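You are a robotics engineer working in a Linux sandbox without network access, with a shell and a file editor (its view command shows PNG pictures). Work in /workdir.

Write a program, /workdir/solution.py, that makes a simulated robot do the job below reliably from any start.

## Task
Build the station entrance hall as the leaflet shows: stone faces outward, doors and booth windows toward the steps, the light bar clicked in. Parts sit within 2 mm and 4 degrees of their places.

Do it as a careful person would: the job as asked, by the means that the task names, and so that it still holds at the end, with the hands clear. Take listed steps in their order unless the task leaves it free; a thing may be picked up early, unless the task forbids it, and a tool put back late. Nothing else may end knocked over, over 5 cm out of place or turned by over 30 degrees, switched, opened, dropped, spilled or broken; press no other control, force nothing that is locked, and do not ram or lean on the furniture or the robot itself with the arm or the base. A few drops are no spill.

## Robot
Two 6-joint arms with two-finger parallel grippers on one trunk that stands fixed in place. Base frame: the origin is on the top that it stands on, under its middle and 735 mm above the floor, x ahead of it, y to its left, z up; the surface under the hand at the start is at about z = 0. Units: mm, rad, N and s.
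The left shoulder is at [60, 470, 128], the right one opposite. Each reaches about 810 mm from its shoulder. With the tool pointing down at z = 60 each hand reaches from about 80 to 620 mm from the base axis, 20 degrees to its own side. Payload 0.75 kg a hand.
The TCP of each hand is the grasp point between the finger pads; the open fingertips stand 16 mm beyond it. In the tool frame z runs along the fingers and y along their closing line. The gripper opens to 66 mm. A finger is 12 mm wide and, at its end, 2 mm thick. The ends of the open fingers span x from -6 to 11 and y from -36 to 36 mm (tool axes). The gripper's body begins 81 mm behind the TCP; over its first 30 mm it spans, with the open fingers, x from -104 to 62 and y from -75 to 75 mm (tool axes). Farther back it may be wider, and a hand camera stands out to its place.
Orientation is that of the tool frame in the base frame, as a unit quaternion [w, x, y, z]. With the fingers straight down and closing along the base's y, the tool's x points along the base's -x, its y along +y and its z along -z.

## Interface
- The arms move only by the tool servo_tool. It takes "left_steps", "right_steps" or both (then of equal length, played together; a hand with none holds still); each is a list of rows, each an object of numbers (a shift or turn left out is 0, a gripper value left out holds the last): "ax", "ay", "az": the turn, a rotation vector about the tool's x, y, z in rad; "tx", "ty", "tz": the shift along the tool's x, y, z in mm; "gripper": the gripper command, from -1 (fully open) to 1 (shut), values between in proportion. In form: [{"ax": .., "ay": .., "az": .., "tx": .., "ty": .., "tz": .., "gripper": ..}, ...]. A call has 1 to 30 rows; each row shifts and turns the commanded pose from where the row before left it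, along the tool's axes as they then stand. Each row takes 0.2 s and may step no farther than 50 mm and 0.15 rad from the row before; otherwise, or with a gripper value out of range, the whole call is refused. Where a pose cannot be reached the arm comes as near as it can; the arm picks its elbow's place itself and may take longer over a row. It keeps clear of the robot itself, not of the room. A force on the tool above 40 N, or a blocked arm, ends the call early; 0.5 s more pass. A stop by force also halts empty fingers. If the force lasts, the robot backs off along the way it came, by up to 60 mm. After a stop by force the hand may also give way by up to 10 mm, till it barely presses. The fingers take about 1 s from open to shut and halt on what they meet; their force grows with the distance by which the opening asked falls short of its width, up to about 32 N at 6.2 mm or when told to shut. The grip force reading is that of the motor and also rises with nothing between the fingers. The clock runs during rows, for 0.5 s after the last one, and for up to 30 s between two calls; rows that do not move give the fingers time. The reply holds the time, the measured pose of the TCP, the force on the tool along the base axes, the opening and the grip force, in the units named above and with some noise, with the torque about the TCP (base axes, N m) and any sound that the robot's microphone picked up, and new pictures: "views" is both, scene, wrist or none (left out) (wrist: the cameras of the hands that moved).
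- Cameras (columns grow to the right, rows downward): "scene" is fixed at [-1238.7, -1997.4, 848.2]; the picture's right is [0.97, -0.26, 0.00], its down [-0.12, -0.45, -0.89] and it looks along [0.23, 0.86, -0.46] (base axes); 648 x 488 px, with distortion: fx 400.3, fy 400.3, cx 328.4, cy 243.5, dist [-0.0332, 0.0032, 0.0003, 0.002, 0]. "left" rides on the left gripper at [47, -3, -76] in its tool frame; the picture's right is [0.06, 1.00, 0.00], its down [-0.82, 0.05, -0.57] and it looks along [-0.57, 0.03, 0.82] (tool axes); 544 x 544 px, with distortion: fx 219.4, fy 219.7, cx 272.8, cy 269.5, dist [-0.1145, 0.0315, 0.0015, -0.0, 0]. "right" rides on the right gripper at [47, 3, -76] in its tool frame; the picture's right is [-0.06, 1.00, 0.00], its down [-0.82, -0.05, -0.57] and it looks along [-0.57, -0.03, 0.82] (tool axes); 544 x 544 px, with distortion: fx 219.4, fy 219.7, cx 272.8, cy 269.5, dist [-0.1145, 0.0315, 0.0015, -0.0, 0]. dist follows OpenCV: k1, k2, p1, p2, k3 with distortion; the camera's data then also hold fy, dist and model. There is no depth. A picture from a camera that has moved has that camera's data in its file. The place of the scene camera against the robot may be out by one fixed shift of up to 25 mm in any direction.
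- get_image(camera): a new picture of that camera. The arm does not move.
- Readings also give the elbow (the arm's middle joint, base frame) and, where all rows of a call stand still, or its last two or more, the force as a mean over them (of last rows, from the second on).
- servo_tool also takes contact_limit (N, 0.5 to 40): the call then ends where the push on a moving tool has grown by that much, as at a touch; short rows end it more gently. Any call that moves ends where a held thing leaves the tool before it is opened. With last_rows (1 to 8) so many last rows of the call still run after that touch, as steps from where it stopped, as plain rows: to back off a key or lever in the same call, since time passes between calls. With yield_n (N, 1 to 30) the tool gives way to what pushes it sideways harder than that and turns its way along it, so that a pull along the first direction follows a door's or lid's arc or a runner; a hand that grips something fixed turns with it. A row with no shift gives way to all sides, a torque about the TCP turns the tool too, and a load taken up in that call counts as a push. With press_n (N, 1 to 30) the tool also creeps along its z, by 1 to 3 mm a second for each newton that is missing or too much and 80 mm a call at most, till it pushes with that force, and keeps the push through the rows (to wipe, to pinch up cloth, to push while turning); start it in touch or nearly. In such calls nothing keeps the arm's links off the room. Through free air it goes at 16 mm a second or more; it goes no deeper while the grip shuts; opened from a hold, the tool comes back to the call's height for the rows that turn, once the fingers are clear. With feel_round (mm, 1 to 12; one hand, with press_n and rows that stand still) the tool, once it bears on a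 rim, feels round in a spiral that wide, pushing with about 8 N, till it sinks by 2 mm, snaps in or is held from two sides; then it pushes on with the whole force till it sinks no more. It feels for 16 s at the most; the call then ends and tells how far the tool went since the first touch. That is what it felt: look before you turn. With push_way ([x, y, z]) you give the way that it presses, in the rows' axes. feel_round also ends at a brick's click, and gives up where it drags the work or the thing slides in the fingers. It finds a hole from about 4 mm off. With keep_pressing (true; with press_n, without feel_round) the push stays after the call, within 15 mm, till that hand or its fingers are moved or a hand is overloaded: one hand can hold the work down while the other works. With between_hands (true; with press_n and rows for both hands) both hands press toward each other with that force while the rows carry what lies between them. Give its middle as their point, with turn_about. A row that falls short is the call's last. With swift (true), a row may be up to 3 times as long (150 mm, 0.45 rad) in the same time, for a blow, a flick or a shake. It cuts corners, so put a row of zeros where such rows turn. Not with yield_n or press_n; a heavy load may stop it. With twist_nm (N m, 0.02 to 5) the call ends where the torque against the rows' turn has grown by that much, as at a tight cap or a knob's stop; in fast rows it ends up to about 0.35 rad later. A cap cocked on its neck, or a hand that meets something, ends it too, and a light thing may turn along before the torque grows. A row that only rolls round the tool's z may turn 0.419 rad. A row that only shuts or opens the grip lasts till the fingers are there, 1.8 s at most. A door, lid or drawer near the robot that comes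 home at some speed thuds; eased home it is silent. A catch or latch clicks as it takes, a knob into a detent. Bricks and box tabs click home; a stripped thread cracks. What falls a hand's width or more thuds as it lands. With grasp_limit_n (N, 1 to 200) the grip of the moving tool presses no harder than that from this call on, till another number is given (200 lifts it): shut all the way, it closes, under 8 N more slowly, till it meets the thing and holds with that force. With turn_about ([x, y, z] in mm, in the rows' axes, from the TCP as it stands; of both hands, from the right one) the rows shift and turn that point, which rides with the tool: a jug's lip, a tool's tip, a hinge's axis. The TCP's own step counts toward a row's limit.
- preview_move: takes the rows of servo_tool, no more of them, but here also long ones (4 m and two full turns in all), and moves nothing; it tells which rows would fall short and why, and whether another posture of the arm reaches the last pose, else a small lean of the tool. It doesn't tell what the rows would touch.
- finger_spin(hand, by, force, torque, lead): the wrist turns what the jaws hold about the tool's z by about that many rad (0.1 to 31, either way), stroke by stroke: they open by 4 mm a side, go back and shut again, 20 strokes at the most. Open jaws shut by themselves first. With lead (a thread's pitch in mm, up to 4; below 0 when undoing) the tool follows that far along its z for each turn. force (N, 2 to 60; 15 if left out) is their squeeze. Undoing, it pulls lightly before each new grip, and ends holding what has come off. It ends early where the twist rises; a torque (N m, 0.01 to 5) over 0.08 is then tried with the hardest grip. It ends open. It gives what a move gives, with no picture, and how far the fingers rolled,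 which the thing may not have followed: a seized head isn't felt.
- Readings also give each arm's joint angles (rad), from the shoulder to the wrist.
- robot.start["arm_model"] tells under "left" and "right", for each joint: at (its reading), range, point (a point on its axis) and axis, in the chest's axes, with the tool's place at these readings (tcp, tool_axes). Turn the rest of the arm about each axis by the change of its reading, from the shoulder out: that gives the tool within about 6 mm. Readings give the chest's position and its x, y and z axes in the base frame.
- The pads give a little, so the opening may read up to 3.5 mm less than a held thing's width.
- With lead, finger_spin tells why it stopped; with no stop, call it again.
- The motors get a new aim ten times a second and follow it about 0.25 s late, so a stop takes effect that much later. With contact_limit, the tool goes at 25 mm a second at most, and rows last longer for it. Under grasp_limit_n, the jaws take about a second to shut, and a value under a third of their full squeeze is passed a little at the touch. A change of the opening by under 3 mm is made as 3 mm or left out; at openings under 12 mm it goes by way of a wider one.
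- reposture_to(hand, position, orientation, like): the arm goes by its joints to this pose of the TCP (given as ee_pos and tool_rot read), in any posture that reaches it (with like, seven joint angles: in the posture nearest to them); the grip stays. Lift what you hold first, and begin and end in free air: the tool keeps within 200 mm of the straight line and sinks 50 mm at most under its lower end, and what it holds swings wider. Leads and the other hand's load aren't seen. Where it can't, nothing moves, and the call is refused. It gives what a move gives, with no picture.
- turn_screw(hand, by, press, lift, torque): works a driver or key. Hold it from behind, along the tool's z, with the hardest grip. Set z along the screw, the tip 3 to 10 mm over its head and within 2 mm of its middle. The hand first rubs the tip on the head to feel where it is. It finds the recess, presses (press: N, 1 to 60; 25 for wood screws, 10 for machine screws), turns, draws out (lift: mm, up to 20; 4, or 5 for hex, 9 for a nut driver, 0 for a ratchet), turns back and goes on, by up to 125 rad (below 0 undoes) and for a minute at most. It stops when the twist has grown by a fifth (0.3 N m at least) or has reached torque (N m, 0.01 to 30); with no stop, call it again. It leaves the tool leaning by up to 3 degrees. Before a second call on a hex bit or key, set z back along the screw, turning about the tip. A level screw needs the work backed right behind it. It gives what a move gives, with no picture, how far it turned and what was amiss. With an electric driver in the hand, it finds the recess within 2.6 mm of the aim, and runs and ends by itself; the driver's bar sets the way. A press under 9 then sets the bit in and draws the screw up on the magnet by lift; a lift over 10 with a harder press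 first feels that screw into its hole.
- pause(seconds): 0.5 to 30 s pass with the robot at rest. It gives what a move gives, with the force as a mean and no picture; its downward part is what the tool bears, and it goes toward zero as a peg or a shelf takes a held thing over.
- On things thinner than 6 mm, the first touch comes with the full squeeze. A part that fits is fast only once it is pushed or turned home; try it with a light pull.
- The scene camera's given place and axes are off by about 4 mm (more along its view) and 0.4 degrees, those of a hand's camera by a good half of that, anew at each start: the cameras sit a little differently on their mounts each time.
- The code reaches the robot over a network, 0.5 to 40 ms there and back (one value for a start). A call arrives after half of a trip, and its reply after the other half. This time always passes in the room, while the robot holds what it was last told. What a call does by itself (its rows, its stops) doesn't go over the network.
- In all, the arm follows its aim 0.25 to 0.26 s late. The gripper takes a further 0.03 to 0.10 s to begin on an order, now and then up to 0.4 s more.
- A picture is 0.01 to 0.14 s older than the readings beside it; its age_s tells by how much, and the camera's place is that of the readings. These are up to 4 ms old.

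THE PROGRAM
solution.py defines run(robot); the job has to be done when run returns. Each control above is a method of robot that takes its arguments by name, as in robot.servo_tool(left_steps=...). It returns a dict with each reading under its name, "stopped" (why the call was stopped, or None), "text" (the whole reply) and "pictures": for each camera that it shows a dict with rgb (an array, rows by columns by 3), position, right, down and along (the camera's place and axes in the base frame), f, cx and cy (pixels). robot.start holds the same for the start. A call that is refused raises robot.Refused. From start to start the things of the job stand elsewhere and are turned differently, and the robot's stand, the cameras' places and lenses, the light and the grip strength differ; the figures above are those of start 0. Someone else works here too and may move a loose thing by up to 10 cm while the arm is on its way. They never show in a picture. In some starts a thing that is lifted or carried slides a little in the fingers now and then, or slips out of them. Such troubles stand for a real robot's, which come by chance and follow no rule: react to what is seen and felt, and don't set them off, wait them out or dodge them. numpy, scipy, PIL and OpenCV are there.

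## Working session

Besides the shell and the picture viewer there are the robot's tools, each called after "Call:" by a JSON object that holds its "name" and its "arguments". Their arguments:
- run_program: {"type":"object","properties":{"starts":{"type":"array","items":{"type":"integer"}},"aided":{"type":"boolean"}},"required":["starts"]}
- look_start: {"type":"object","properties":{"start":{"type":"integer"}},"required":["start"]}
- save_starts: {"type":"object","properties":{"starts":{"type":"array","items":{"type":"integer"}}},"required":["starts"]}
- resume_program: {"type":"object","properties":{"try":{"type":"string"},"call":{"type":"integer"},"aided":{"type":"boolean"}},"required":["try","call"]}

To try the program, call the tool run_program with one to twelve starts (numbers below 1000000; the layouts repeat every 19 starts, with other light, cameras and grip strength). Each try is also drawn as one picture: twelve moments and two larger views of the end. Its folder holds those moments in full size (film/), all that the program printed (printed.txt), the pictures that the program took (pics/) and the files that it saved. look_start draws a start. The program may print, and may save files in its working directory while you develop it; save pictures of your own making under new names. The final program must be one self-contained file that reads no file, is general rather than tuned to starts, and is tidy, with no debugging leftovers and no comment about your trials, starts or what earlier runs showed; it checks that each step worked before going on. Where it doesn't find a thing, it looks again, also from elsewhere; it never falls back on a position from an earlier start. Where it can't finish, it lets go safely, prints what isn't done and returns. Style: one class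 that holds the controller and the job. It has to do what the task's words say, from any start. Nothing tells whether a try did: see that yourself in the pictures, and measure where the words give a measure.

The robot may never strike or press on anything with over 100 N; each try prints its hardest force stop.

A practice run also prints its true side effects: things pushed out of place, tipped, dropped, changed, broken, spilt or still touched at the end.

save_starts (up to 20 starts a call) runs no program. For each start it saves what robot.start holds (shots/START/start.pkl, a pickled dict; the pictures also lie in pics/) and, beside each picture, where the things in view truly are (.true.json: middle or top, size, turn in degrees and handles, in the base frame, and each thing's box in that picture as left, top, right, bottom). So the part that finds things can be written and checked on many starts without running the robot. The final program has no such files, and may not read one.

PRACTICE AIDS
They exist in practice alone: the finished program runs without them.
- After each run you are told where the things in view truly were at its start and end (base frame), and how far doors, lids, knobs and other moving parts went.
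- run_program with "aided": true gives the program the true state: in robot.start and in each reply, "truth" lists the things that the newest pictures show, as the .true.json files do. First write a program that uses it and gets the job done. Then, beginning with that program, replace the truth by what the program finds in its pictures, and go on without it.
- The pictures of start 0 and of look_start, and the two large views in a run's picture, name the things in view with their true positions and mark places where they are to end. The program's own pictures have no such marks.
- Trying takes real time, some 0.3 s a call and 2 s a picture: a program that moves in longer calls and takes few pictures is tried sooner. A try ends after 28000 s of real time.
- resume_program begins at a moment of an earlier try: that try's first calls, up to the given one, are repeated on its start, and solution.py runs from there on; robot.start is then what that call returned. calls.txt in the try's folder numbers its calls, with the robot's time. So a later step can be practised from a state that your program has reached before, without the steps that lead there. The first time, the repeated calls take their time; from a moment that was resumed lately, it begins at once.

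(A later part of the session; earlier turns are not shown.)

```bash
cd /workdir && cat solution.py && cat dev/harness.py && cat dev/sub.py && cat tmp/r.sh && ls tmp | head -80
```

```text
import sys; sys.path.insert(0,'/workdir/dev')
from harness import *
def job(b):
    LIMITS.update(wall=4500,troubles=5)
    b.build()
    b.say('=== step 98 final')
    for arm,bearing in ((b.right,20),(b.left,-65)):
        v=b.look(arm,b.plate.T[:3,3]+Z*80,(300,340,390),bearing*DEG,(40,55))
        if v is not None:
            V=b.sights([arm],False); b.dump('final',b.things[-1],V)
            for t in b.things:
                if t.done: print('   ',t.shape.name,'share %.2f n %d'%(t.share,t.count),s6(offset(t.T,t.place)))
    b.park(b.left)
def run(robot): main(robot,job)
"""logging, overlays, truth comparison and checkpoints around src/*"""
import glob,pickle,sys,time,os,io,traceback,resource
os.environ.setdefault('OMP_NUM_THREADS','1'); os.environ.setdefault('OPENBLAS_NUM_THREADS','1')
SRC=os.environ.get('SRC','/workdir/src')
_code=''.join(open(f).read() for f in sorted(glob.glob(SRC+'/[a-y]_*.py')))
_name='/workdir/tmp/all.py'
if os.path.basename(os.getcwd()).count('_start'):
    _name=os.path.abspath('all.py')
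open(_name,'w').write(_code)
exec(compile(_code,_name,'exec'))
cv2.setNumThreads(1)
np.set_printoptions(precision=2,suppress=True,linewidth=170)
def d6(x): return np.r_[x[:3],np.degrees(x[3:])].round(2)
def s6(x): return '[%.1f %.1f %.1f | %.1f %.1f %.1f]'%tuple(d6(x))
def overlay(view,lines,s=3,pad=25,box=None):
    L=[l for l in lines if l.view is view or l.view.image is view.image]
    U=[project(view.lens,carry(inverse(l.view.T)@l.thing.T,l.points)) for l in L]
    if box is None:
        A=np.vstack(U) if U else np.array([[0,0],[544,544]]); box=np.clip(np.r_[A.min(0)-pad,A.max(0)+pad],0,544)
    x0,y0,x1,y1=[int(v) for v in box]
    if x1-x0<8 or y1-y0<8: x0,y0,x1,y1,s=0,0,544,544,1
    s=max(1,min(s,800//max(x1-x0,y1-y0)))
    im=cv2.resize(np.ascontiguousarray(view.image[y0:y1,x0:x1,::-1]).astype(np.uint8),None,fx=s,fy=s,interpolation=cv2.INTER_CUBIC)
    for l,u in zip(L,U):
        for p,w in zip(((u-[x0,y0]+.5)*s-.5).round().astype(int),l.weight):
            cv2.circle(im,(int(p[0]),int(p[1])),1 if s>2 else 0,(0,255,0) if w>.4 else (0,0,255),-1)
    return np.ascontiguousarray(im[::-1,::-1])
NAMES={'bench':'double bench','booth':'ticket booth','side wall':'short side wall','roof':'gabled roof','turret':'clock turret'}
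def _shapes():
    out={}
    for k,v in list(globals().items()):
        if k.isupper():
            if isinstance(v,Record) and hasattr(v,'planes'): out[k]=v
            elif isinstance(v,list):
                for i,w in enumerate(v):
                    if isinstance(w,Record): out['%s.%d'%(k,i)]=w
    return out
SHAPES=_shapes(); IDS={}
for k,v in SHAPES.items(): IDS.setdefault(id(v),k)
class Pk(pickle.Pickler):
    def persistent_id(s,o): return IDS.get(id(o)) if isinstance(o,Record) else None
class Upk(pickle.Unpickler):
    def persistent_load(s,k): return SHAPES[k]
def save(o,f):
    with open(f,'wb') as h: Pk(h).dump(o)
def restore(f): return Upk(open(f,'rb')).load()
def note(r): return ' / '.join(x for x in r['text'].split('\n') if not x.startswith(('left_','right_','clock','chest','truth','right joints','left joints','left:','right:')))[:300]
LIMITS=dict(wall=600,troubles=3)
class Proxy:
    def __init__(s,robot,n=0): s.robot=robot; s.n=n; s.start=robot.start; s.Refused=robot.Refused; s.t0=time.time(); s.log=[]; s.clock=robot.start.get('clock',0); s.last=[]
    def __getattr__(s,k):
        f=getattr(s.robot,k)
        def call(**kw):
            s.n+=1
            if time.time()-s.t0>LIMITS['wall']: raise KeyboardInterrupt('wall limit')
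            try: r=f(**kw)
            except s.robot.Refused as e: print('  REFUSED',k,str(e)[:200]); raise
            s.clock=r.get('clock',s.clock)
            if r.get('truth'): s.last=r['truth']
            s.log.append((s.n,k,{a:(b if not a.endswith('steps') else len(b)) for a,b in kw.items()},{a:b for a,b in r.items() if a!='pictures'}))
            if k=='servo_tool':
                t=note(r)
                if r['stopped'] or 'heard' in t or 'click' in t or 'thud' in t or 'sound' in t or 'out of reach' in t: print('   #%d STOP/NOTE'%s.n,r['stopped'],'|',t)
            return r
        return call
_fit=fit; LAST=[]
def fit(views,things,others):
    lines=_fit(views,things,others); LAST[:]=[views,things,lines]; return lines
class Dev(Builder):
    verbose=1
    def __init__(s,robot,resume=None):
        os.makedirs('o',exist_ok=True); s.t0=time.time(); s.verbose=1
        if resume:
            s.robot=Proxy(robot,resume[1]); s.reply=robot.start; vars(s).update(restore('/workdir/runs/%s/ck_%d.pkl'%resume))
            for t in s.things: t.racked=getattr(t,'racked',t.shape.high[2]>90 and not t.done)
        else: super().__init__(Proxy(robot))
    def say(s,*a): print('#%d %.0fs c%.0f'%(s.robot.n,s.robot.clock,time.process_time()),*a)
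    def checkpoint(s):
        st={k:v for k,v in vars(s).items() if k not in('robot','reply','views','t0','verbose')}; st['views']=[]
        save(st,'ck_%d.pkl'%s.robot.n)
    def true_plate(s):
        n=int(os.getcwd().split('start')[-1])%19
        return upright(352,-200-100*(n in(13,14,15)),21,-90*DEG)
    def versus(s,thing):
        T=s.true_plate()@inverse(s.plate.T)@thing.T; form=thing.shape; c=carry(T,form.middle)
        C=[t for t in s.robot.last if t['name']==NAMES.get(form.name,form.name)]; tilt=np.degrees(np.arccos(np.clip(T[2,2],-1,1)))
        at='at (%.1f %.1f %.1f) yaw %.1f tilt %.1f'%(*c,heading(T)/DEG,tilt)
        if not C: return at
        t=min(C,key=lambda t:np.linalg.norm(t['centre']-c)); m=360/form.turns if form is not DOME else 1e-3; dy=(heading(T)/DEG-t['yaw']+m/2)%m-m/2
        bad=np.linalg.norm(c-t['centre'])>4 or (abs(dy)>6 and t['tilt']<40) or abs(tilt-t['tilt'])>8
        return at+' truth %s %.0f %d'%(np.array(t['centre']),t['yaw'],t['tilt'])+' BAD'*bool(bad)
    def pics(s,tag,thing):
        views,things,lines=LAST
        for v in views:
            u=project(v.lens,carry(inverse(v.T)@thing.T,thing.shape.box)); b=np.clip(np.r_[u.min(0)-40,u.max(0)+40],0,544)
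            cv2.imwrite('o/%04d_%s_%s.jpg'%(s.robot.n,tag,v.arm.name[0]),overlay(v,lines,3,box=b),[1,90])
    def dump(s,tag,thing,views):
        os.makedirs('g',exist_ok=True); W=s.plate.T@inverse(s.true_plate()); c=carry(inverse(W)@thing.T,thing.shape.middle)
        C=[t for t in s.robot.last if t['name']==NAMES.get(thing.shape.name,thing.shape.name)]; t=min(C,key=lambda t:np.linalg.norm(t['centre']-c)) if C else None
        save(dict(name=thing.shape.name,T=thing.T,W=W,truth=t,held=thing is s.right.held,goal=getattr(s,'goal',None),others=[body(b.shape,b.T) for b in s.scenery+s.things if b is not thing],
             views=[Record(T=v.T,lens=v.lens,screens=v.screens,hand=v.arm.name,jpg=cv2.imencode('.jpg',v.image.astype(np.uint8),[1,97,cv2.IMWRITE_JPEG_SAMPLING_FACTOR,cv2.IMWRITE_JPEG_SAMPLING_FACTOR_444])[1]) for v in views]),'g/%04d_%s_%s.pkl'%(s.robot.n,tag,thing.shape.name.replace(' ','')))
    def set_up(s):
        super().set_up(); s.say('set up; missing',[f.name for f in s.missing()])
        for t in s.things: print('    %-13s merit %.2f share %.2f'%(t.shape.name,t.merit,t.share),s.versus(t))
        sd=np.sqrt(np.diag(s.doubt))
        for a in s.arms: print('   ',a.name,'joints',np.degrees(s.errors[a.slot][:6]),'base',s6(s.errors[a.slot][12:18]),'eye',s6(s.errors[a.slot][18:]),'sd',s6(sd[a.slot][18:]))
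    def register(s,v):
        n=len(s.fixes); super().register(v)
        if s.verbose>2: s.say('register',v.arm.name,len(s.fixes)>n,'share %.2f n %d'%(v.share,v.count),s6(offset(v.T,v.prior)))
    def install(s,step):
        s.tries=0; s.checkpoint(); s.say('=== step',[t is step for t in STEPS].index(True),step.form.name); ok=super().install(step); return ok
    def make_way(s):
        s.tries=-9; s.say('=== step 99 way'); super().make_way()
    def recover(s):
        s.tries=getattr(s,'tries',0)+1
        if s.tries>LIMITS['troubles']: raise KeyboardInterrupt('too many troubles')
        super().recover()
    def inspect(s,thing):
        f=super().inspect(thing); s.say('inspect',thing.shape.name,'NONE' if f is None else 'merit %.2f share %.2f '%(f.merit,f.share)+s.versus(f)); return f
    def refine(s,views,thing,info):
        T=thing.T; super().refine(views,thing,info)
        if getattr(s,'taking',0): s.say('  refine share %.2f n %d'%(thing.share,thing.count),s6(offset(thing.T,T))); s.pics('take',thing); s.dump('take',thing,views)
    def take(s,arm,thing,grip):
        G=thing.T@inverse(grip.hold); s.say('take',arm.name,thing.shape.name,'point',grip.point,'axis',grip.axis,'cost %.1f'%grip.cost,'tool z',G[:3,2],'x',G[:3,0]); s.taking=1
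        try: ok=super().take(arm,thing,grip)
        finally: s.taking=0
        s.say('  taken' if ok else '  no way','opening %.1f'%arm.opening, s6(offset(arm.hold,grip.hold)) if ok else ''); return ok
    def sights(s,arms,learn=True):
        P=[s.blank(a,a.q).T for a in arms]; V=super().sights(arms,learn); s.cams=' '.join('%.1f/%.2f'%(np.linalg.norm(v.T[:3,3]-p[:3,3]),v.share) for v,p in zip(V,P)); return V
    def gauge(s,thing,views,close,wide):
        T=thing.T; V=super().gauge(thing,views,close,wide); tries,q=s.trials; del s.trials; best=[t for t in tries if t.views is V][0]
        s.say('  gauge n %d'%best.count,' '.join('%s%.2f/%.1f(%.1f)'%('*'*(t is best),t.share,g,np.abs(carry(t.T,thing.shape.box)-carry(T,thing.shape.box)).max()) for t,g in zip(tries,q)),'change',s6(offset(thing.T,T)),'cams',s.cams)
        print('          ',s.versus(thing),*(['goal',s6(offset(thing.T,s.goal))] if getattr(s,'goal',None) is not None else []))
        LAST[:]=[V,[best],best.lines]; thing.shape is BOOTH and print('    front vote %.1f'%marks(V,thing)[0]); s.pics('gauge',thing); s.dump('gauge',thing,views); return V
    def seat(s,step,base,place):
        s.goal=place; s.checkpoint()
        try: return super().seat(step,base,place)
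        finally: s.goal=None
    def bring(s,arm,T,step=10,**o):
        r=super().bring(arm,T,step,**o)
        if getattr(s,'goal',None) is not None: s.say('  bring to %.1f ->'%(T[2,3]-s.goal[2,3]),s6(offset(arm.held.T,s.goal)),'F',arm.force)
        return r
    def press(s,arm,forces):
        n=len(s.robot.log); T=s.tool(arm); r=super().press(arm,forces); P=[np.array(x[3]['right_ee_pos'])-s.robot.log[n-1][3]['right_ee_pos'] for x in s.robot.log[n:]]
        s.say('  press',r,' '.join('(%.1f %.1f %.1f)F%.0f'%(*p,x[3]['right_contact_force'][2]) for p,x in zip(P,s.robot.log[n:]))); return r
    def watch(s,T):
        r=super().watch(T); s.say('  watch from',(s.blank(s.left,s.left.q).T[:3,3]-T[:3,3]).round(),len(r)); return r
    def set_down(s,arm,T):
        s.say('set down at',T[:3,3].round(),'up',T[2,:3].round(1)); return super().set_down(arm,T)
def main(robot,job,cls=None,resume=None):
    out=sys.stdout; sys.stdout=open('log.txt','w',buffering=1); b=None
    try:
        b=(cls or Dev)(robot,resume); job(b)
    except BaseException: traceback.print_exc(file=sys.stdout); print(traceback.format_exc().strip().split('\n')[-1][:150],file=out)
    finally:
        if b is not None:
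            b.say('END wall %.0f rss %d MB'%(time.time()-b.t0,resource.getrusage(0).ru_maxrss/1024)); pickle.dump(b.robot.log,open('calls.pkl','wb'))
        sys.stdout=out
def sub(path, old, new, count=1):
    path='/workdir/'+path; s=open(path).read()
    assert old in s, (path, old)
    open(path,'w').write(s.replace(old,new,count))
#!/bin/bash
cd /workdir; f=$1; shift; python -c "
import sys; sys.path[:0]=['dev','tmp']; sys.argv=sys.argv[0:]; exec(open('tmp/$f.py').read())" "$@"
F.npy
a.txt
all.py
b.txt
ba.py
ba2.py
ba_004_start6.pkl
ba_005_start0.pkl
bench.py
bfit.py
bias.py
bl.py
body.pkl
body.py
body2.py
body3.py
cal.py
cal2.py
cfit.py
colours.npy
cs.py
cu.py
d.txt
d3.txt
d8.txt
dA.txt
dB.txt
dC.txt
dall.sh
det.py
dist.py
e.py
faces.py
fing.py
fitall.pkl
fitall.py
gt.py
gv.py
hand.py
ins.py
kin0.py
kp.py
lay
lg.py
lg.sh
lib.py
loc6.py
loc_006_start10.pkl
loc_006_start18.pkl
m.png
m1.png
m2.png
mf2.py
mfit.py
mont.py
odd.py
off.py
or1.py
or2.py
ortho.py
ov.py
ovl.py
pA.txt
pB.txt
p_bar.pkl
p_bar.png
p_booth.pkl
p_booth.png
p_column.pkl
p_column.png
p_dome.pkl
p_dome.png
p_door.pkl
p_door.png
p_frame.pkl
p_frame.png
p_roof.pkl
p_roof.png
p_side.pkl
p_side.png
```

```bash
cd /workdir && cat src/a_geometry.py src/b_shapes.py src/c_parts.py
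```

```text
"""Builds the model station entrance hall with two soft arms and their hand cameras.

The parts are known by their shapes and are found by fitting these shapes to the
pictures. The base plate anchors the frame in which the arms are calibrated.
"""
from itertools import islice, product
from types import SimpleNamespace as Record

import cv2
import numpy as np
from scipy.spatial import ConvexHull
from scipy.spatial.transform import Rotation

# ------------------------------------------------------------------ geometry

DEG = np.pi / 180
X, Y, Z = np.eye(3)


def frame(p=(0, 0, 0), R=np.eye(3)):
    T = np.eye(4)
    T[:3, :3], T[:3, 3] = R, p
    return T


def inverse(T):
    return frame(-T[:3, 3] @ T[:3, :3], T[:3, :3].T)


def carry(T, points):
    return np.asarray(points) @ T[:3, :3].T + T[:3, 3]


def skew(v):
    return np.array([[0, -v[2], v[1]], [v[2], 0, -v[0]], [-v[1], v[0], 0]])


def spin(v):
    """The rotation matrix of a rotation vector."""
    angle = np.sqrt(np.dot(v, v)) + 1e-12
    K = skew(v) / angle
    return np.eye(3) + np.sin(angle) * K + (1 - np.cos(angle)) * K @ K


def nudge(T, x):
    """T shifted by x[:3] and turned about its own origin by x[3:], in world axes."""
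    return frame(T[:3, 3] + x[:3], spin(x[3:]) @ T[:3, :3])


def offset(A, B):
    """The nudge that takes B to A."""
    return np.r_[A[:3, 3] - B[:3, 3], Rotation.from_matrix(A[:3, :3] @ B[:3, :3].T).as_rotvec()]


def lever(centre, T):
    """The matrix that turns a nudge about the centre into a nudge of T."""
    return np.block([[np.eye(3), -skew(T[:3, 3] - centre)], [np.zeros((3, 3)), np.eye(3)]])


def shifted(T, v):
    return frame(T[:3, 3] + v, T[:3, :3])


def upright(x, y, z, yaw=0):
    return frame((x, y, z), spin(Z * yaw))


HALF_TURN = upright(0, 0, 0, np.pi)


def heading(T):
    return np.arctan2(T[1, 0], T[0, 0])


def nearness(points, places):
    """Each point's distance from the nearest of the places, as seen from above."""
    gaps = np.asarray(points)[..., None, :2] - np.reshape(places, (-1, 3))[:, :2]
    return np.linalg.norm(gaps, axis=-1).min(-1, initial=np.inf)


def tightness(mm, degrees):
    """The information matrix of a pose that is known to within these spreads."""
    return np.diag(np.r_[np.ones(3) / mm, np.ones(3) / degrees / DEG] ** 2)


def downward(yaw, pitch=0):
    """A tool that points down, its camera on the side opposite to yaw, leaning toward yaw."""
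    return spin(Z * yaw) @ spin(-Y * pitch) @ np.diag([-1.0, 1, -1])


# ---------------------------------------------------------------- kinematics

HANDS = ('right', 'left')
SHOULDER = {'left': np.array([60, 470, 128.0]), 'right': np.array([60, -470, 128.0])}
JOINT_SIGNS = {'left': np.array([-1, 1, 1, -1, 1, -1]), 'right': np.ones(6)}
UPPER_ARM, FOREARM, HAND = np.array([59.75, 0, 300.03]), 300.0, 199.73
JOINT_LOW = np.array([-2.6, -1.2, 0.36, -2.9, 0.2, -3.0])
JOINT_HIGH = np.array([2.6, 1.2, 2.9, 2.9, 2.15, 3.0])
LINK_WEIGHTS = (7.8, 8.8, 8.8)
FRICTION_MIDDLE = np.array([0, -0.35, 0.25, 0, 0, 0]) * DEG
FRICTION_BAND = np.array([0.28, 0.65, 0.5, 0.25, 0.25, 0.3]) * DEG


def chain(hand, q):
    """The tool's pose, and a point on and the direction of each joint's axis."""
    R1 = spin(Z * q[0])
    R2 = R1 @ spin(Y * q[1])
    R3 = R2 @ spin(Y * q[2])
    R4 = R3 @ spin(Z * q[3])
    R6 = R4 @ spin(Y * q[4]) @ spin(Z * q[5])
    shoulder = SHOULDER[hand]
    elbow = shoulder + R2 @ UPPER_ARM
    wrist = elbow + R3[:, 2] * FOREARM
    return (frame(wrist + R6[:, 2] * HAND, R6),
            np.array([shoulder, shoulder, elbow, wrist, wrist, wrist]),
            np.array([Z, R1[:, 1], R1[:, 1], R3[:, 2], R4[:, 1], R6[:, 2]]))


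def jacobian(points, axes, at):
    return np.vstack([np.cross(axes, at - points).T, axes.T])


def joints_of(hand, T):
    """The elbow-up joint angles of a tool pose, or None beyond the arm's length."""
    w = T[:3, 3] - HAND * T[:3, 2] - SHOULDER[hand]
    upper, crook = np.linalg.norm(UPPER_ARM), np.arctan2(UPPER_ARM[0], UPPER_ARM[2])
    c = (w @ w - upper ** 2 - FOREARM ** 2) / (2 * upper * FOREARM)
    if abs(c) > 1:
        return None
    bend = np.arccos(c)
    q1 = np.arctan2(w[1], w[0])
    q2 = (np.arctan2(np.hypot(w[0], w[1]), w[2]) - crook
          - np.arctan2(FOREARM * np.sin(bend), upper + FOREARM * c))
    M = (spin(Z * q1) @ spin(Y * (q2 + bend + crook))).T @ T[:3, :3]
    return np.array([q1, q2, bend + crook, np.arctan2(M[1, 2], M[0, 2]),
                     np.arccos(np.clip(M[2, 2], -1, 1)), np.arctan2(M[2, 1], -M[2, 0])])


def inward(hand, T):
    """The level direction from a pose to the arm's shoulder."""
    way = (SHOULDER[hand] - T[:3, 3]) * (1, 1, 0)
    return way / np.linalg.norm(way)


def gravity_torques(hand, q):
    T, points, axes = chain(hand, q)
    centres = ((points[1] + points[2]) / 2, (points[2] + points[3]) / 2, points[3] + T[:3, 2] * 100)
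    levers = np.cross(Z, axes)
    return sum(weight / 1000 * ((points - centre) * levers).sum(1) * (np.arange(6) <= last)
                for weight, centre, last in zip(LINK_WEIGHTS, centres, (1, 2, 5)))


# -------------------------------------------------------------------- shapes

(ANY, HIDDEN, MAT, TABLE, PLY, PAVING, PIT, STONE, WHITE, CREAM, SAND, SLATE, BROWN, GREEN, TEAL,
 GLASS, DIAL, ORANGE, DARK, RED, ICE, AMBER) = range(22)
COLOURS = np.array([
    (0, 0, 0), (0, 0, 0), (70, 100, 90), (183, 176, 144), (165, 150, 112), (166, 175, 172),
    (90, 96, 96), (175, 184, 166), (192, 202, 190), (222, 228, 204), (218, 220, 166),
    (98, 112, 116), (105, 76, 58), (85, 132, 96), (85, 150, 136), (48, 58, 60), (239, 239, 228),
    (185, 150, 108), (58, 63, 67), (120, 52, 30), (215, 230, 233), (222, 182, 76)], float)


def box(xs, ys, zs, stuff):
    return np.array(list(product(xs, ys, zs)), float), stuff


def block(w, d, z0, z1, stuff, x=0, y=0):
    return box((x - w / 2, x + w / 2), (y - d / 2, y + d / 2), (z0, z1), stuff)


def lathe(rings, stuff, n=16):
    a = (np.arange(n) + 0.5) * 2 * np.pi / n
    return np.vstack([np.c_[r * np.cos(a), r * np.sin(a), np.full(n, z)] for r, z in rings]), stuff


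def slab(w, d, z0, z1, stuff, holes):
    """A plate with holes (w, d, x, y), cut into boxes."""
    ys = sorted({-d / 2, d / 2} | {y + s * hd / 2 for _, hd, _, y in holes for s in (-1, 1)})
    boxes = []
    for y0, y1 in zip(ys, ys[1:]):
        cuts = [x + s * hw / 2 for hw, hd, x, y in holes for s in (-1, 1)
                if abs((y0 + y1) / 2 - y) < hd / 2]
        xs = [-w / 2] + sorted(cuts) + [w / 2]
        boxes += [box(span, (y0, y1), (z0, z1), stuff) for span in zip(xs[::2], xs[1::2])]
    return boxes


def shape(solids, step=2.5, berth=1):
    """A union of convex solids, with points along its open edges; it needs berth times the usual clearance."""
    planes, starts, stuffs, rows = [], [], [], []
    for corners, stuff in solids:
        hull = ConvexHull(corners)
        faces, face_of = np.unique(hull.equations.round(5), axis=0, return_inverse=True)
        starts.append(len(planes))
        planes += list(faces)
        stuffs += [stuff] * len(faces)
        for i, k in product(range(len(face_of)), range(3)):
            j = hull.neighbors[i, k]
            if i < j and face_of[i] != face_of[j]:
                a, b = corners[np.delete(hull.simplices[i], k)]
                length = np.linalg.norm(b - a)
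                n = max(1, int(length / step))
                rows += [np.r_[a + t * (b - a), (b - a) / n, faces[face_of[i], :3],
                               faces[face_of[j], :3]] for t in (np.arange(n) + 0.5) / n]
    corners = np.vstack([c for c, _ in solids])
    s = Record(planes=np.array(planes, np.float32), starts=np.array(starts), stuffs=np.array(stuffs),
               owner=np.repeat(np.arange(len(starts)), np.diff(np.r_[starts, len(planes)])),
               corners=corners, low=corners.min(0), high=corners.max(0), berth=berth)
    s.middle = (s.low + s.high) / 2
    p, along, n1, n2 = np.split(np.array(rows), 4, 1)
    free = (gap(s, p + 0.15 * (n1 - 0.6 * n2)) > 0) | (gap(s, p + 0.15 * (n2 - 0.6 * n1)) > 0)
    s.points, s.along, s.n1, s.n2 = p[free], along[free], n1[free], n2[free]
    s.box = box(*zip(s.low, s.high), ANY)[0]
    return s


def skin(s, step):
    """Points on a grid over the shape's surface, with their normals, stuffs and areas."""
    rows = []
    for axis, sign in product(range(3), (-1, 1)):
        counts = np.ceil((s.high - s.low) / step).astype(int)
        counts[axis] = 1
        cell = (s.high - s.low) / counts
        aims = s.low + (np.indices(counts).reshape(3, -1).T + 0.5) * cell
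        origin = s.middle + np.eye(3)[axis] * sign * 20000
        rays = (aims - origin) / np.linalg.norm(aims - origin, axis=1, keepdims=True)
        reach, who, stuff, normal = cast([body(s, np.eye(4))], origin, rays)
        k = (who == 0) & (np.abs(normal).argmax(1) == axis)
        area = np.prod(cell) / cell[axis] / np.abs(normal[k, axis])
        rows.append(np.c_[origin + rays[k] * reach[k, None], normal[k], stuff[k], area])
    rows = np.vstack(rows)
    return Record(points=rows[:, :3], normals=rows[:, 3:6], stuffs=rows[:, 6].astype(int), areas=rows[:, 7])


def probes_of(s, step):
    """Points on the shape's faces and edges, about step apart, to test it against others."""
    points = np.vstack([s.corners, s.points, skin(s, step).points])
    return points[np.unique((points / step * 1.3).round(), axis=0, return_index=True)[1]]


def gap(s, points):
    """A lower bound of each point's distance from the shape; below 0 inside it."""
    heights = points.astype(np.float32) @ s.planes[:, :3].T + s.planes[:, 3]
    return np.maximum.reduceat(heights, s.starts, 1).min(1)


def clearance(clouds, obstacles, cap=30.0):
    """For each cloud of points its least gap from the obstacles, up to cap."""
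    least, low, high = np.full(len(clouds), cap), clouds.min(1), clouds.max(1)
    for thing in obstacles:
        s, corners = thing.shape, carry(thing.T, thing.shape.box)
        rows = np.flatnonzero(np.maximum(corners.min(0) - high, low - corners.max(0)).max(1) < least * s.berth)
        local = carry(inverse(thing.T), clouds[rows])
        r, k = np.nonzero(np.maximum(s.low - local, local - s.high).max(2) < least[rows, None] * s.berth)
        np.minimum.at(least, rows[r], gap(s, local[r, k]) / s.berth)
    return least


def cast(bodies, origin, rays):
    """For each unit ray the distance, index, stuff and normal of the body that it meets."""
    n = len(rays)
    reach, who, stuff, normal = np.full(n, np.inf), np.full(n, -1), np.zeros(n, int), np.zeros((n, 3))
    for i, body in enumerate(bodies):
        s, R = body.shape, body.T[:3, :3]
        o, d = (origin - body.T[:3, 3]) @ R, rays @ R + 1e-9
        a, b = (s.low - o) / d, (s.high - o) / d
        near, far = np.minimum(a, b).max(1), np.maximum(a, b).min(1)
        hits = np.flatnonzero((near <= far) & (far > 0) & (near < reach))
        batch = 1000000 // len(s.planes)
        for k in (hits[j:j + batch] for j in range(0, len(hits), batch)):
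            slope = d[k].astype(np.float32) @ s.planes[:, :3].T + 1e-12
            t = -(s.planes[:, :3] @ o + s.planes[:, 3]).astype(np.float32) / slope
            enter = np.where(slope < 0, t, -np.inf)
            inward = np.maximum.reduceat(enter, s.starts, 1)
            outward = np.minimum.reduceat(np.where(slope > 0, t, np.inf), s.starts, 1)
            inward[(inward > outward) | (inward <= 0)] = np.inf
            face = np.where(s.owner == inward.argmin(1)[:, None], enter, -np.inf).argmax(1)
            nearer = inward.min(1) < reach[k]
            k, face = k[nearer], face[nearer]
            reach[k], who[k], stuff[k] = inward.min(1)[nearer], i, s.stuffs[face]
            normal[k] = s.planes[face, :3] @ R.T
    return reach, who, stuff, normal


def shade(stuff, normal, light):
    return COLOURS[stuff] * (light[0] + (light[1] - light[0]) * np.clip(normal[:, 2], -0.4, 1))[:, None]


def body(form, T, info=None, **more):
    """A shape in the world; with info, a fit may move it about the pose that it has now."""
    return Record(shape=form, T=T, prior=T, info=info, **more)


# ------------------------------------------------------------ kit and hands
# A part's frame: origin in the middle of its foot, x along it, front toward -y.

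MAT_TOP, PLATE_TOP, SOCKET_DEPTH, PLAY = 9.0, 21.0, 5.0, 0.4
COLUMN_XS = [(k - 2.5) * 32.12 for k in range(6)]
BAYS = np.array([-61.1, -32.1, 0, 32.1, 61.1])
SOCKETS = ([(174, 14, 0, 50.1), (174, 14, 0, -14.2), (30, 18, 0, 30)]
           + [(12, 46, s * 80.3, 18) for s in (-1, 1)] + [(36, 14, s * 44.1, 18) for s in (-1, 1)]
           + [(16, 16, x, -48.3) for x in COLUMN_XS])


def prism(outline, ys, stuff):
    return np.array([(x, y, z) for y in ys for x, z in outline], float), stuff


def taper(sections, stuff):
    return np.array([(x, y, z) for z, xs, ys in sections for x in xs for y in ys], float), stuff


def foot(w, d, height, stuff):
    """A block whose lower edges are bevelled."""
    return taper([(z, (cut - w / 2, w / 2 - cut), (cut - d / 2, d / 2 - cut))
                  for z, cut in ((0, 1), (1, 0), (height, 0))], stuff)


def turned(solid, R):
    return solid[0] @ R.T, solid[1]


def wall(length, depth, doors=0):
    """A wall on a plinth, with two rows of windows and a cornice in front; the long ones end in piers."""
    solids = [foot(length, depth, 8.8, PAVING), block(length, 6, 8.8, 100, STONE),
              block(length, 1, 96, 100, STONE, y=-3)]
    for x in BAYS[np.abs(BAYS) < length / 2]:
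        solids += [block(16.2, 6.2, 48.3, 84.1, GLASS, x),
                   block(16.2, 6.2, *((9.8, 36.9, RED) if abs(x) < doors else (17.4, 36.8, GLASS)), x)]
    for x in (-79.8, 79.8) * (length > 100):
        solids += [block(13.6, 13.3, 8.8, 96, STONE, x), block(14.4, 14.2, 96, 100, STONE, x)]
    return solids


def gable(eave, ridge, ys, stuff):
    return prism(((-88.7, 5), (88.7, 5), (-88.7, eave), (88.7, eave), (0, ridge)), ys, stuff)


def dials(radius, proud, stuff):
    ring = [(radius * np.cos(a), 21.2 + radius * np.sin(a)) for a in np.arange(12) * np.pi / 6]
    dial = prism(ring, (-12 - proud, 12 + proud), stuff)
    return [dial, turned(dial, spin(Z * np.pi / 2))]


def part(name, solids, turns=1):
    """A shape that can be searched for. It looks the same in so many turns about its z."""
    s = shape(solids)
    size = s.high - s.low
    s.name, s.turns = name, turns
    s.skin = skin(s, np.sqrt(size @ np.roll(size, 1) / 130))
    s.probes = probes_of(s, 6)
    return s


PLATE = part('base plate', slab(189, 127, -SOCKET_DEPTH, 0, PAVING,
                                [(w + 2 * PLAY, d + 2 * PLAY, x, y) for w, d, x, y in SOCKETS])
             + [block(189, 127, MAT_TOP - PLATE_TOP, -SOCKET_DEPTH, PIT)])
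COLUMN = part('column', [foot(16, 16, 8.3, SAND), lathe([(7.3, 8.3), (7.3, 10.3)], SAND, 12),
                         lathe([(6.5, 10.3), (6.2, 50), (5.5, 93.3)], SAND),
                         lathe([(5.5, 93.3), (6.8, 96.8)], SAND, 8), block(14.5, 14.5, 96.8, 100, SAND),
                         lathe([(2.2, 100), (2.2, 103), (1, 106)], SAND, 8)], 4)
WINDOW_WALL = part('window wall', wall(174, 14))
DOOR_WALL = part('door wall', wall(174, 14, 40))
SIDE_WALL = part('side wall', wall(46, 12))
FRAME = part('ceiling frame', slab(187, 125, 17.3, 22, WHITE, [(179.6, 117.3, 0, 0)])
             + slab(182, 119.8, 0, 17.3, WHITE, [(148.2, 50, 0, 19), (148.2, 16.2, 0, -30.1)])
             + [block(14, d, 2.4, top, WHITE, x, 19 + y) for x in (-67.2, 67.2)
                for d, top, y in ((15, 6, 0), (2.5, 11.3, -8.7), (2.5, 11.3, 8.7))])
ROOF = part('roof', [block(179.3, 117.1, 0, 6, STONE), gable(6.1, 30.4, (-56.5, 56.5), SLATE),
                     gable(7.2, 30.8, (-58.3, -56.5), STONE), gable(7.2, 30.8, (56.5, 58.3), STONE),
                     block(32, 32, 20, 37.5, STONE)] + slab(32, 32, 37.5, 43.8, STONE, [(25, 25, 0, 0)]), 2)
TURRET = part('turret', [foot(24.2, 24.2, 33.3, STONE), block(28.2, 28.2, 33.3, 36.4, WHITE),
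                         lathe([(4.2, 36.4), (4.2, 42), (3.2, 43)], STONE, 8)]
              + dials(9.4, 0.3, DARK) + dials(7.8, 0.5, DIAL), 4)
DOME = part('dome', [lathe([(12, 0), (12, 10), (11.1, 14.6), (8.5, 18.5), (4.6, 21.1), (2, 21.9)], TEAL),
                     lathe([(2, 21.9), (0.3, 30)], TEAL, 6), lathe([(4.5, -0.1), (4.5, 1)], DARK, 8)], 8)
BOOTH = part('booth', [block(30, 18, 0, 33.5, GREEN), block(32, 20, 33.5, 36, WHITE)]
             + [block(10.2, 1, 17, 30.9, SAND, x=s * 7.1, y=-8.7) for s in (-1, 1)])
BENCH = part('bench', [block(36, 14, 0, 5.6, STONE), block(34.4, 13.5, 5.6, 10.3, BROWN), block(34.4, 2.9, 10.3, 17, BROWN)]
             + [block(1.3, 13.8, 5.6, 12.7, BROWN, x=k * 16.8) for k in (-1, 0, 1)], 2)
BAR = part('light bar', [block(147, 13.2, 0, 7.4, WHITE), block(147, 13.2, 7.4, 7.9, ICE)]
           + [block(4.1, 4.1, 7.4, 8.1, AMBER, x=(k - 3.5) * 17.12) for k in range(8)], 2)

# The work board in the plate's frame: mat, steps and battens, racks, and the leaflet that leans behind.
RACKS = ([(174, 14, -235, y) for y in (53, -2)] + [(46, 12, x, -57) for x in (-285, -185)]
         + [(16, 16, -135 - 40 * k, -117) for k in range(6)])
MAT_BOARD = shape([block(760, 520, -PLATE_TOP, -13, PLY, y=98), block(752, 512, -13, -12, MAT, y=98)], 20)
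BOARD = [MAT_BOARD,
         shape([taper([(-12, (-72, 72), (-81, -63.5)), (-2, (-72, 72), (-66, -63.5))], PAVING)]
               + [block(114, 8, -12.5, -8, ORANGE, y=y) for y in (-86, 68)]
               + [block(8, 73, -12.5, -8, ORANGE, x, -9) for x in (-99, 99)], 20),
         shape([block(w + 10, d + 10, -12.5, -8, ORANGE, x, y) for w, d, x, y in RACKS], 20),
         shape([taper([(-12, (-212, 212), (160, 310)), (252, (-212, 212), (306, 310))], ANY)], 20)]
ROOM = ([shape([box((-60, 900), (-1200, 1200), (-20, 0), TABLE)], 500),
         shape([lathe([(54, 0), (54, 40), (40, 90)], ANY), lathe([(32, 90), (32, 900)], ANY, 8)], 50)]
        + [shape([(lathe(rings, DARK, 8)[0] + (*SHOULDER[hand][:2], 0), DARK) for rings in (
            [(111, 0), (111, 20)], [(76, 20), (76, 75)], [(60, 75), (60, 170)])], 50, 2) for hand in HANDS])
MAT_EVERYWHERE = shape([box((0, 900), (-1200, 1200), (0, 1), MAT)], 500)
UNSEEN = shape([box((40, 560), (-750, 900), (0, 125), ANY)], 500)

FINGERS = [shape([taper([(z, xs, np.multiply(ys, side)) for z, xs, ys in (
    (16.5, (-3.5, 8.5), (0, 2.5)), (-10, (-12, 16), (0, 11)), (-40, (-23, 26), (3, 28)),
    (-80, (-28, 30), (5, 31)))], HIDDEN)], 4) for side in (-1, 1)]
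PALM = shape([box((-28, 28), (-75, 75), (-115, -72), HIDDEN),
              box((-112, -28), (-22, 22), (-138, -91), HIDDEN),
              box((28, 66), (-24, 24), (-115, -68), HIDDEN),
              box((-35, 35), (-35, 35), (-225, -115), HIDDEN)], 8)
LOWER_ARM = shape([box((-35, 35), (-35, 35), (-FOREARM - 30, 25), HIDDEN)], 15)
for limb, spacing in ((FINGERS[0], 5), (FINGERS[1], 5), (PALM, 11), (LOWER_ARM, 25)):
    limb.probes = probes_of(limb, spacing)


def hand_bodies(T, opening):
    return [body(PALM, T)] + [body(finger, T @ frame(Y * side * opening / 2))
                              for finger, side in zip(FINGERS, (-1, 1))]


def cloud(bodies):
    return np.vstack([carry(b.T, b.shape.probes) for b in bodies])
```

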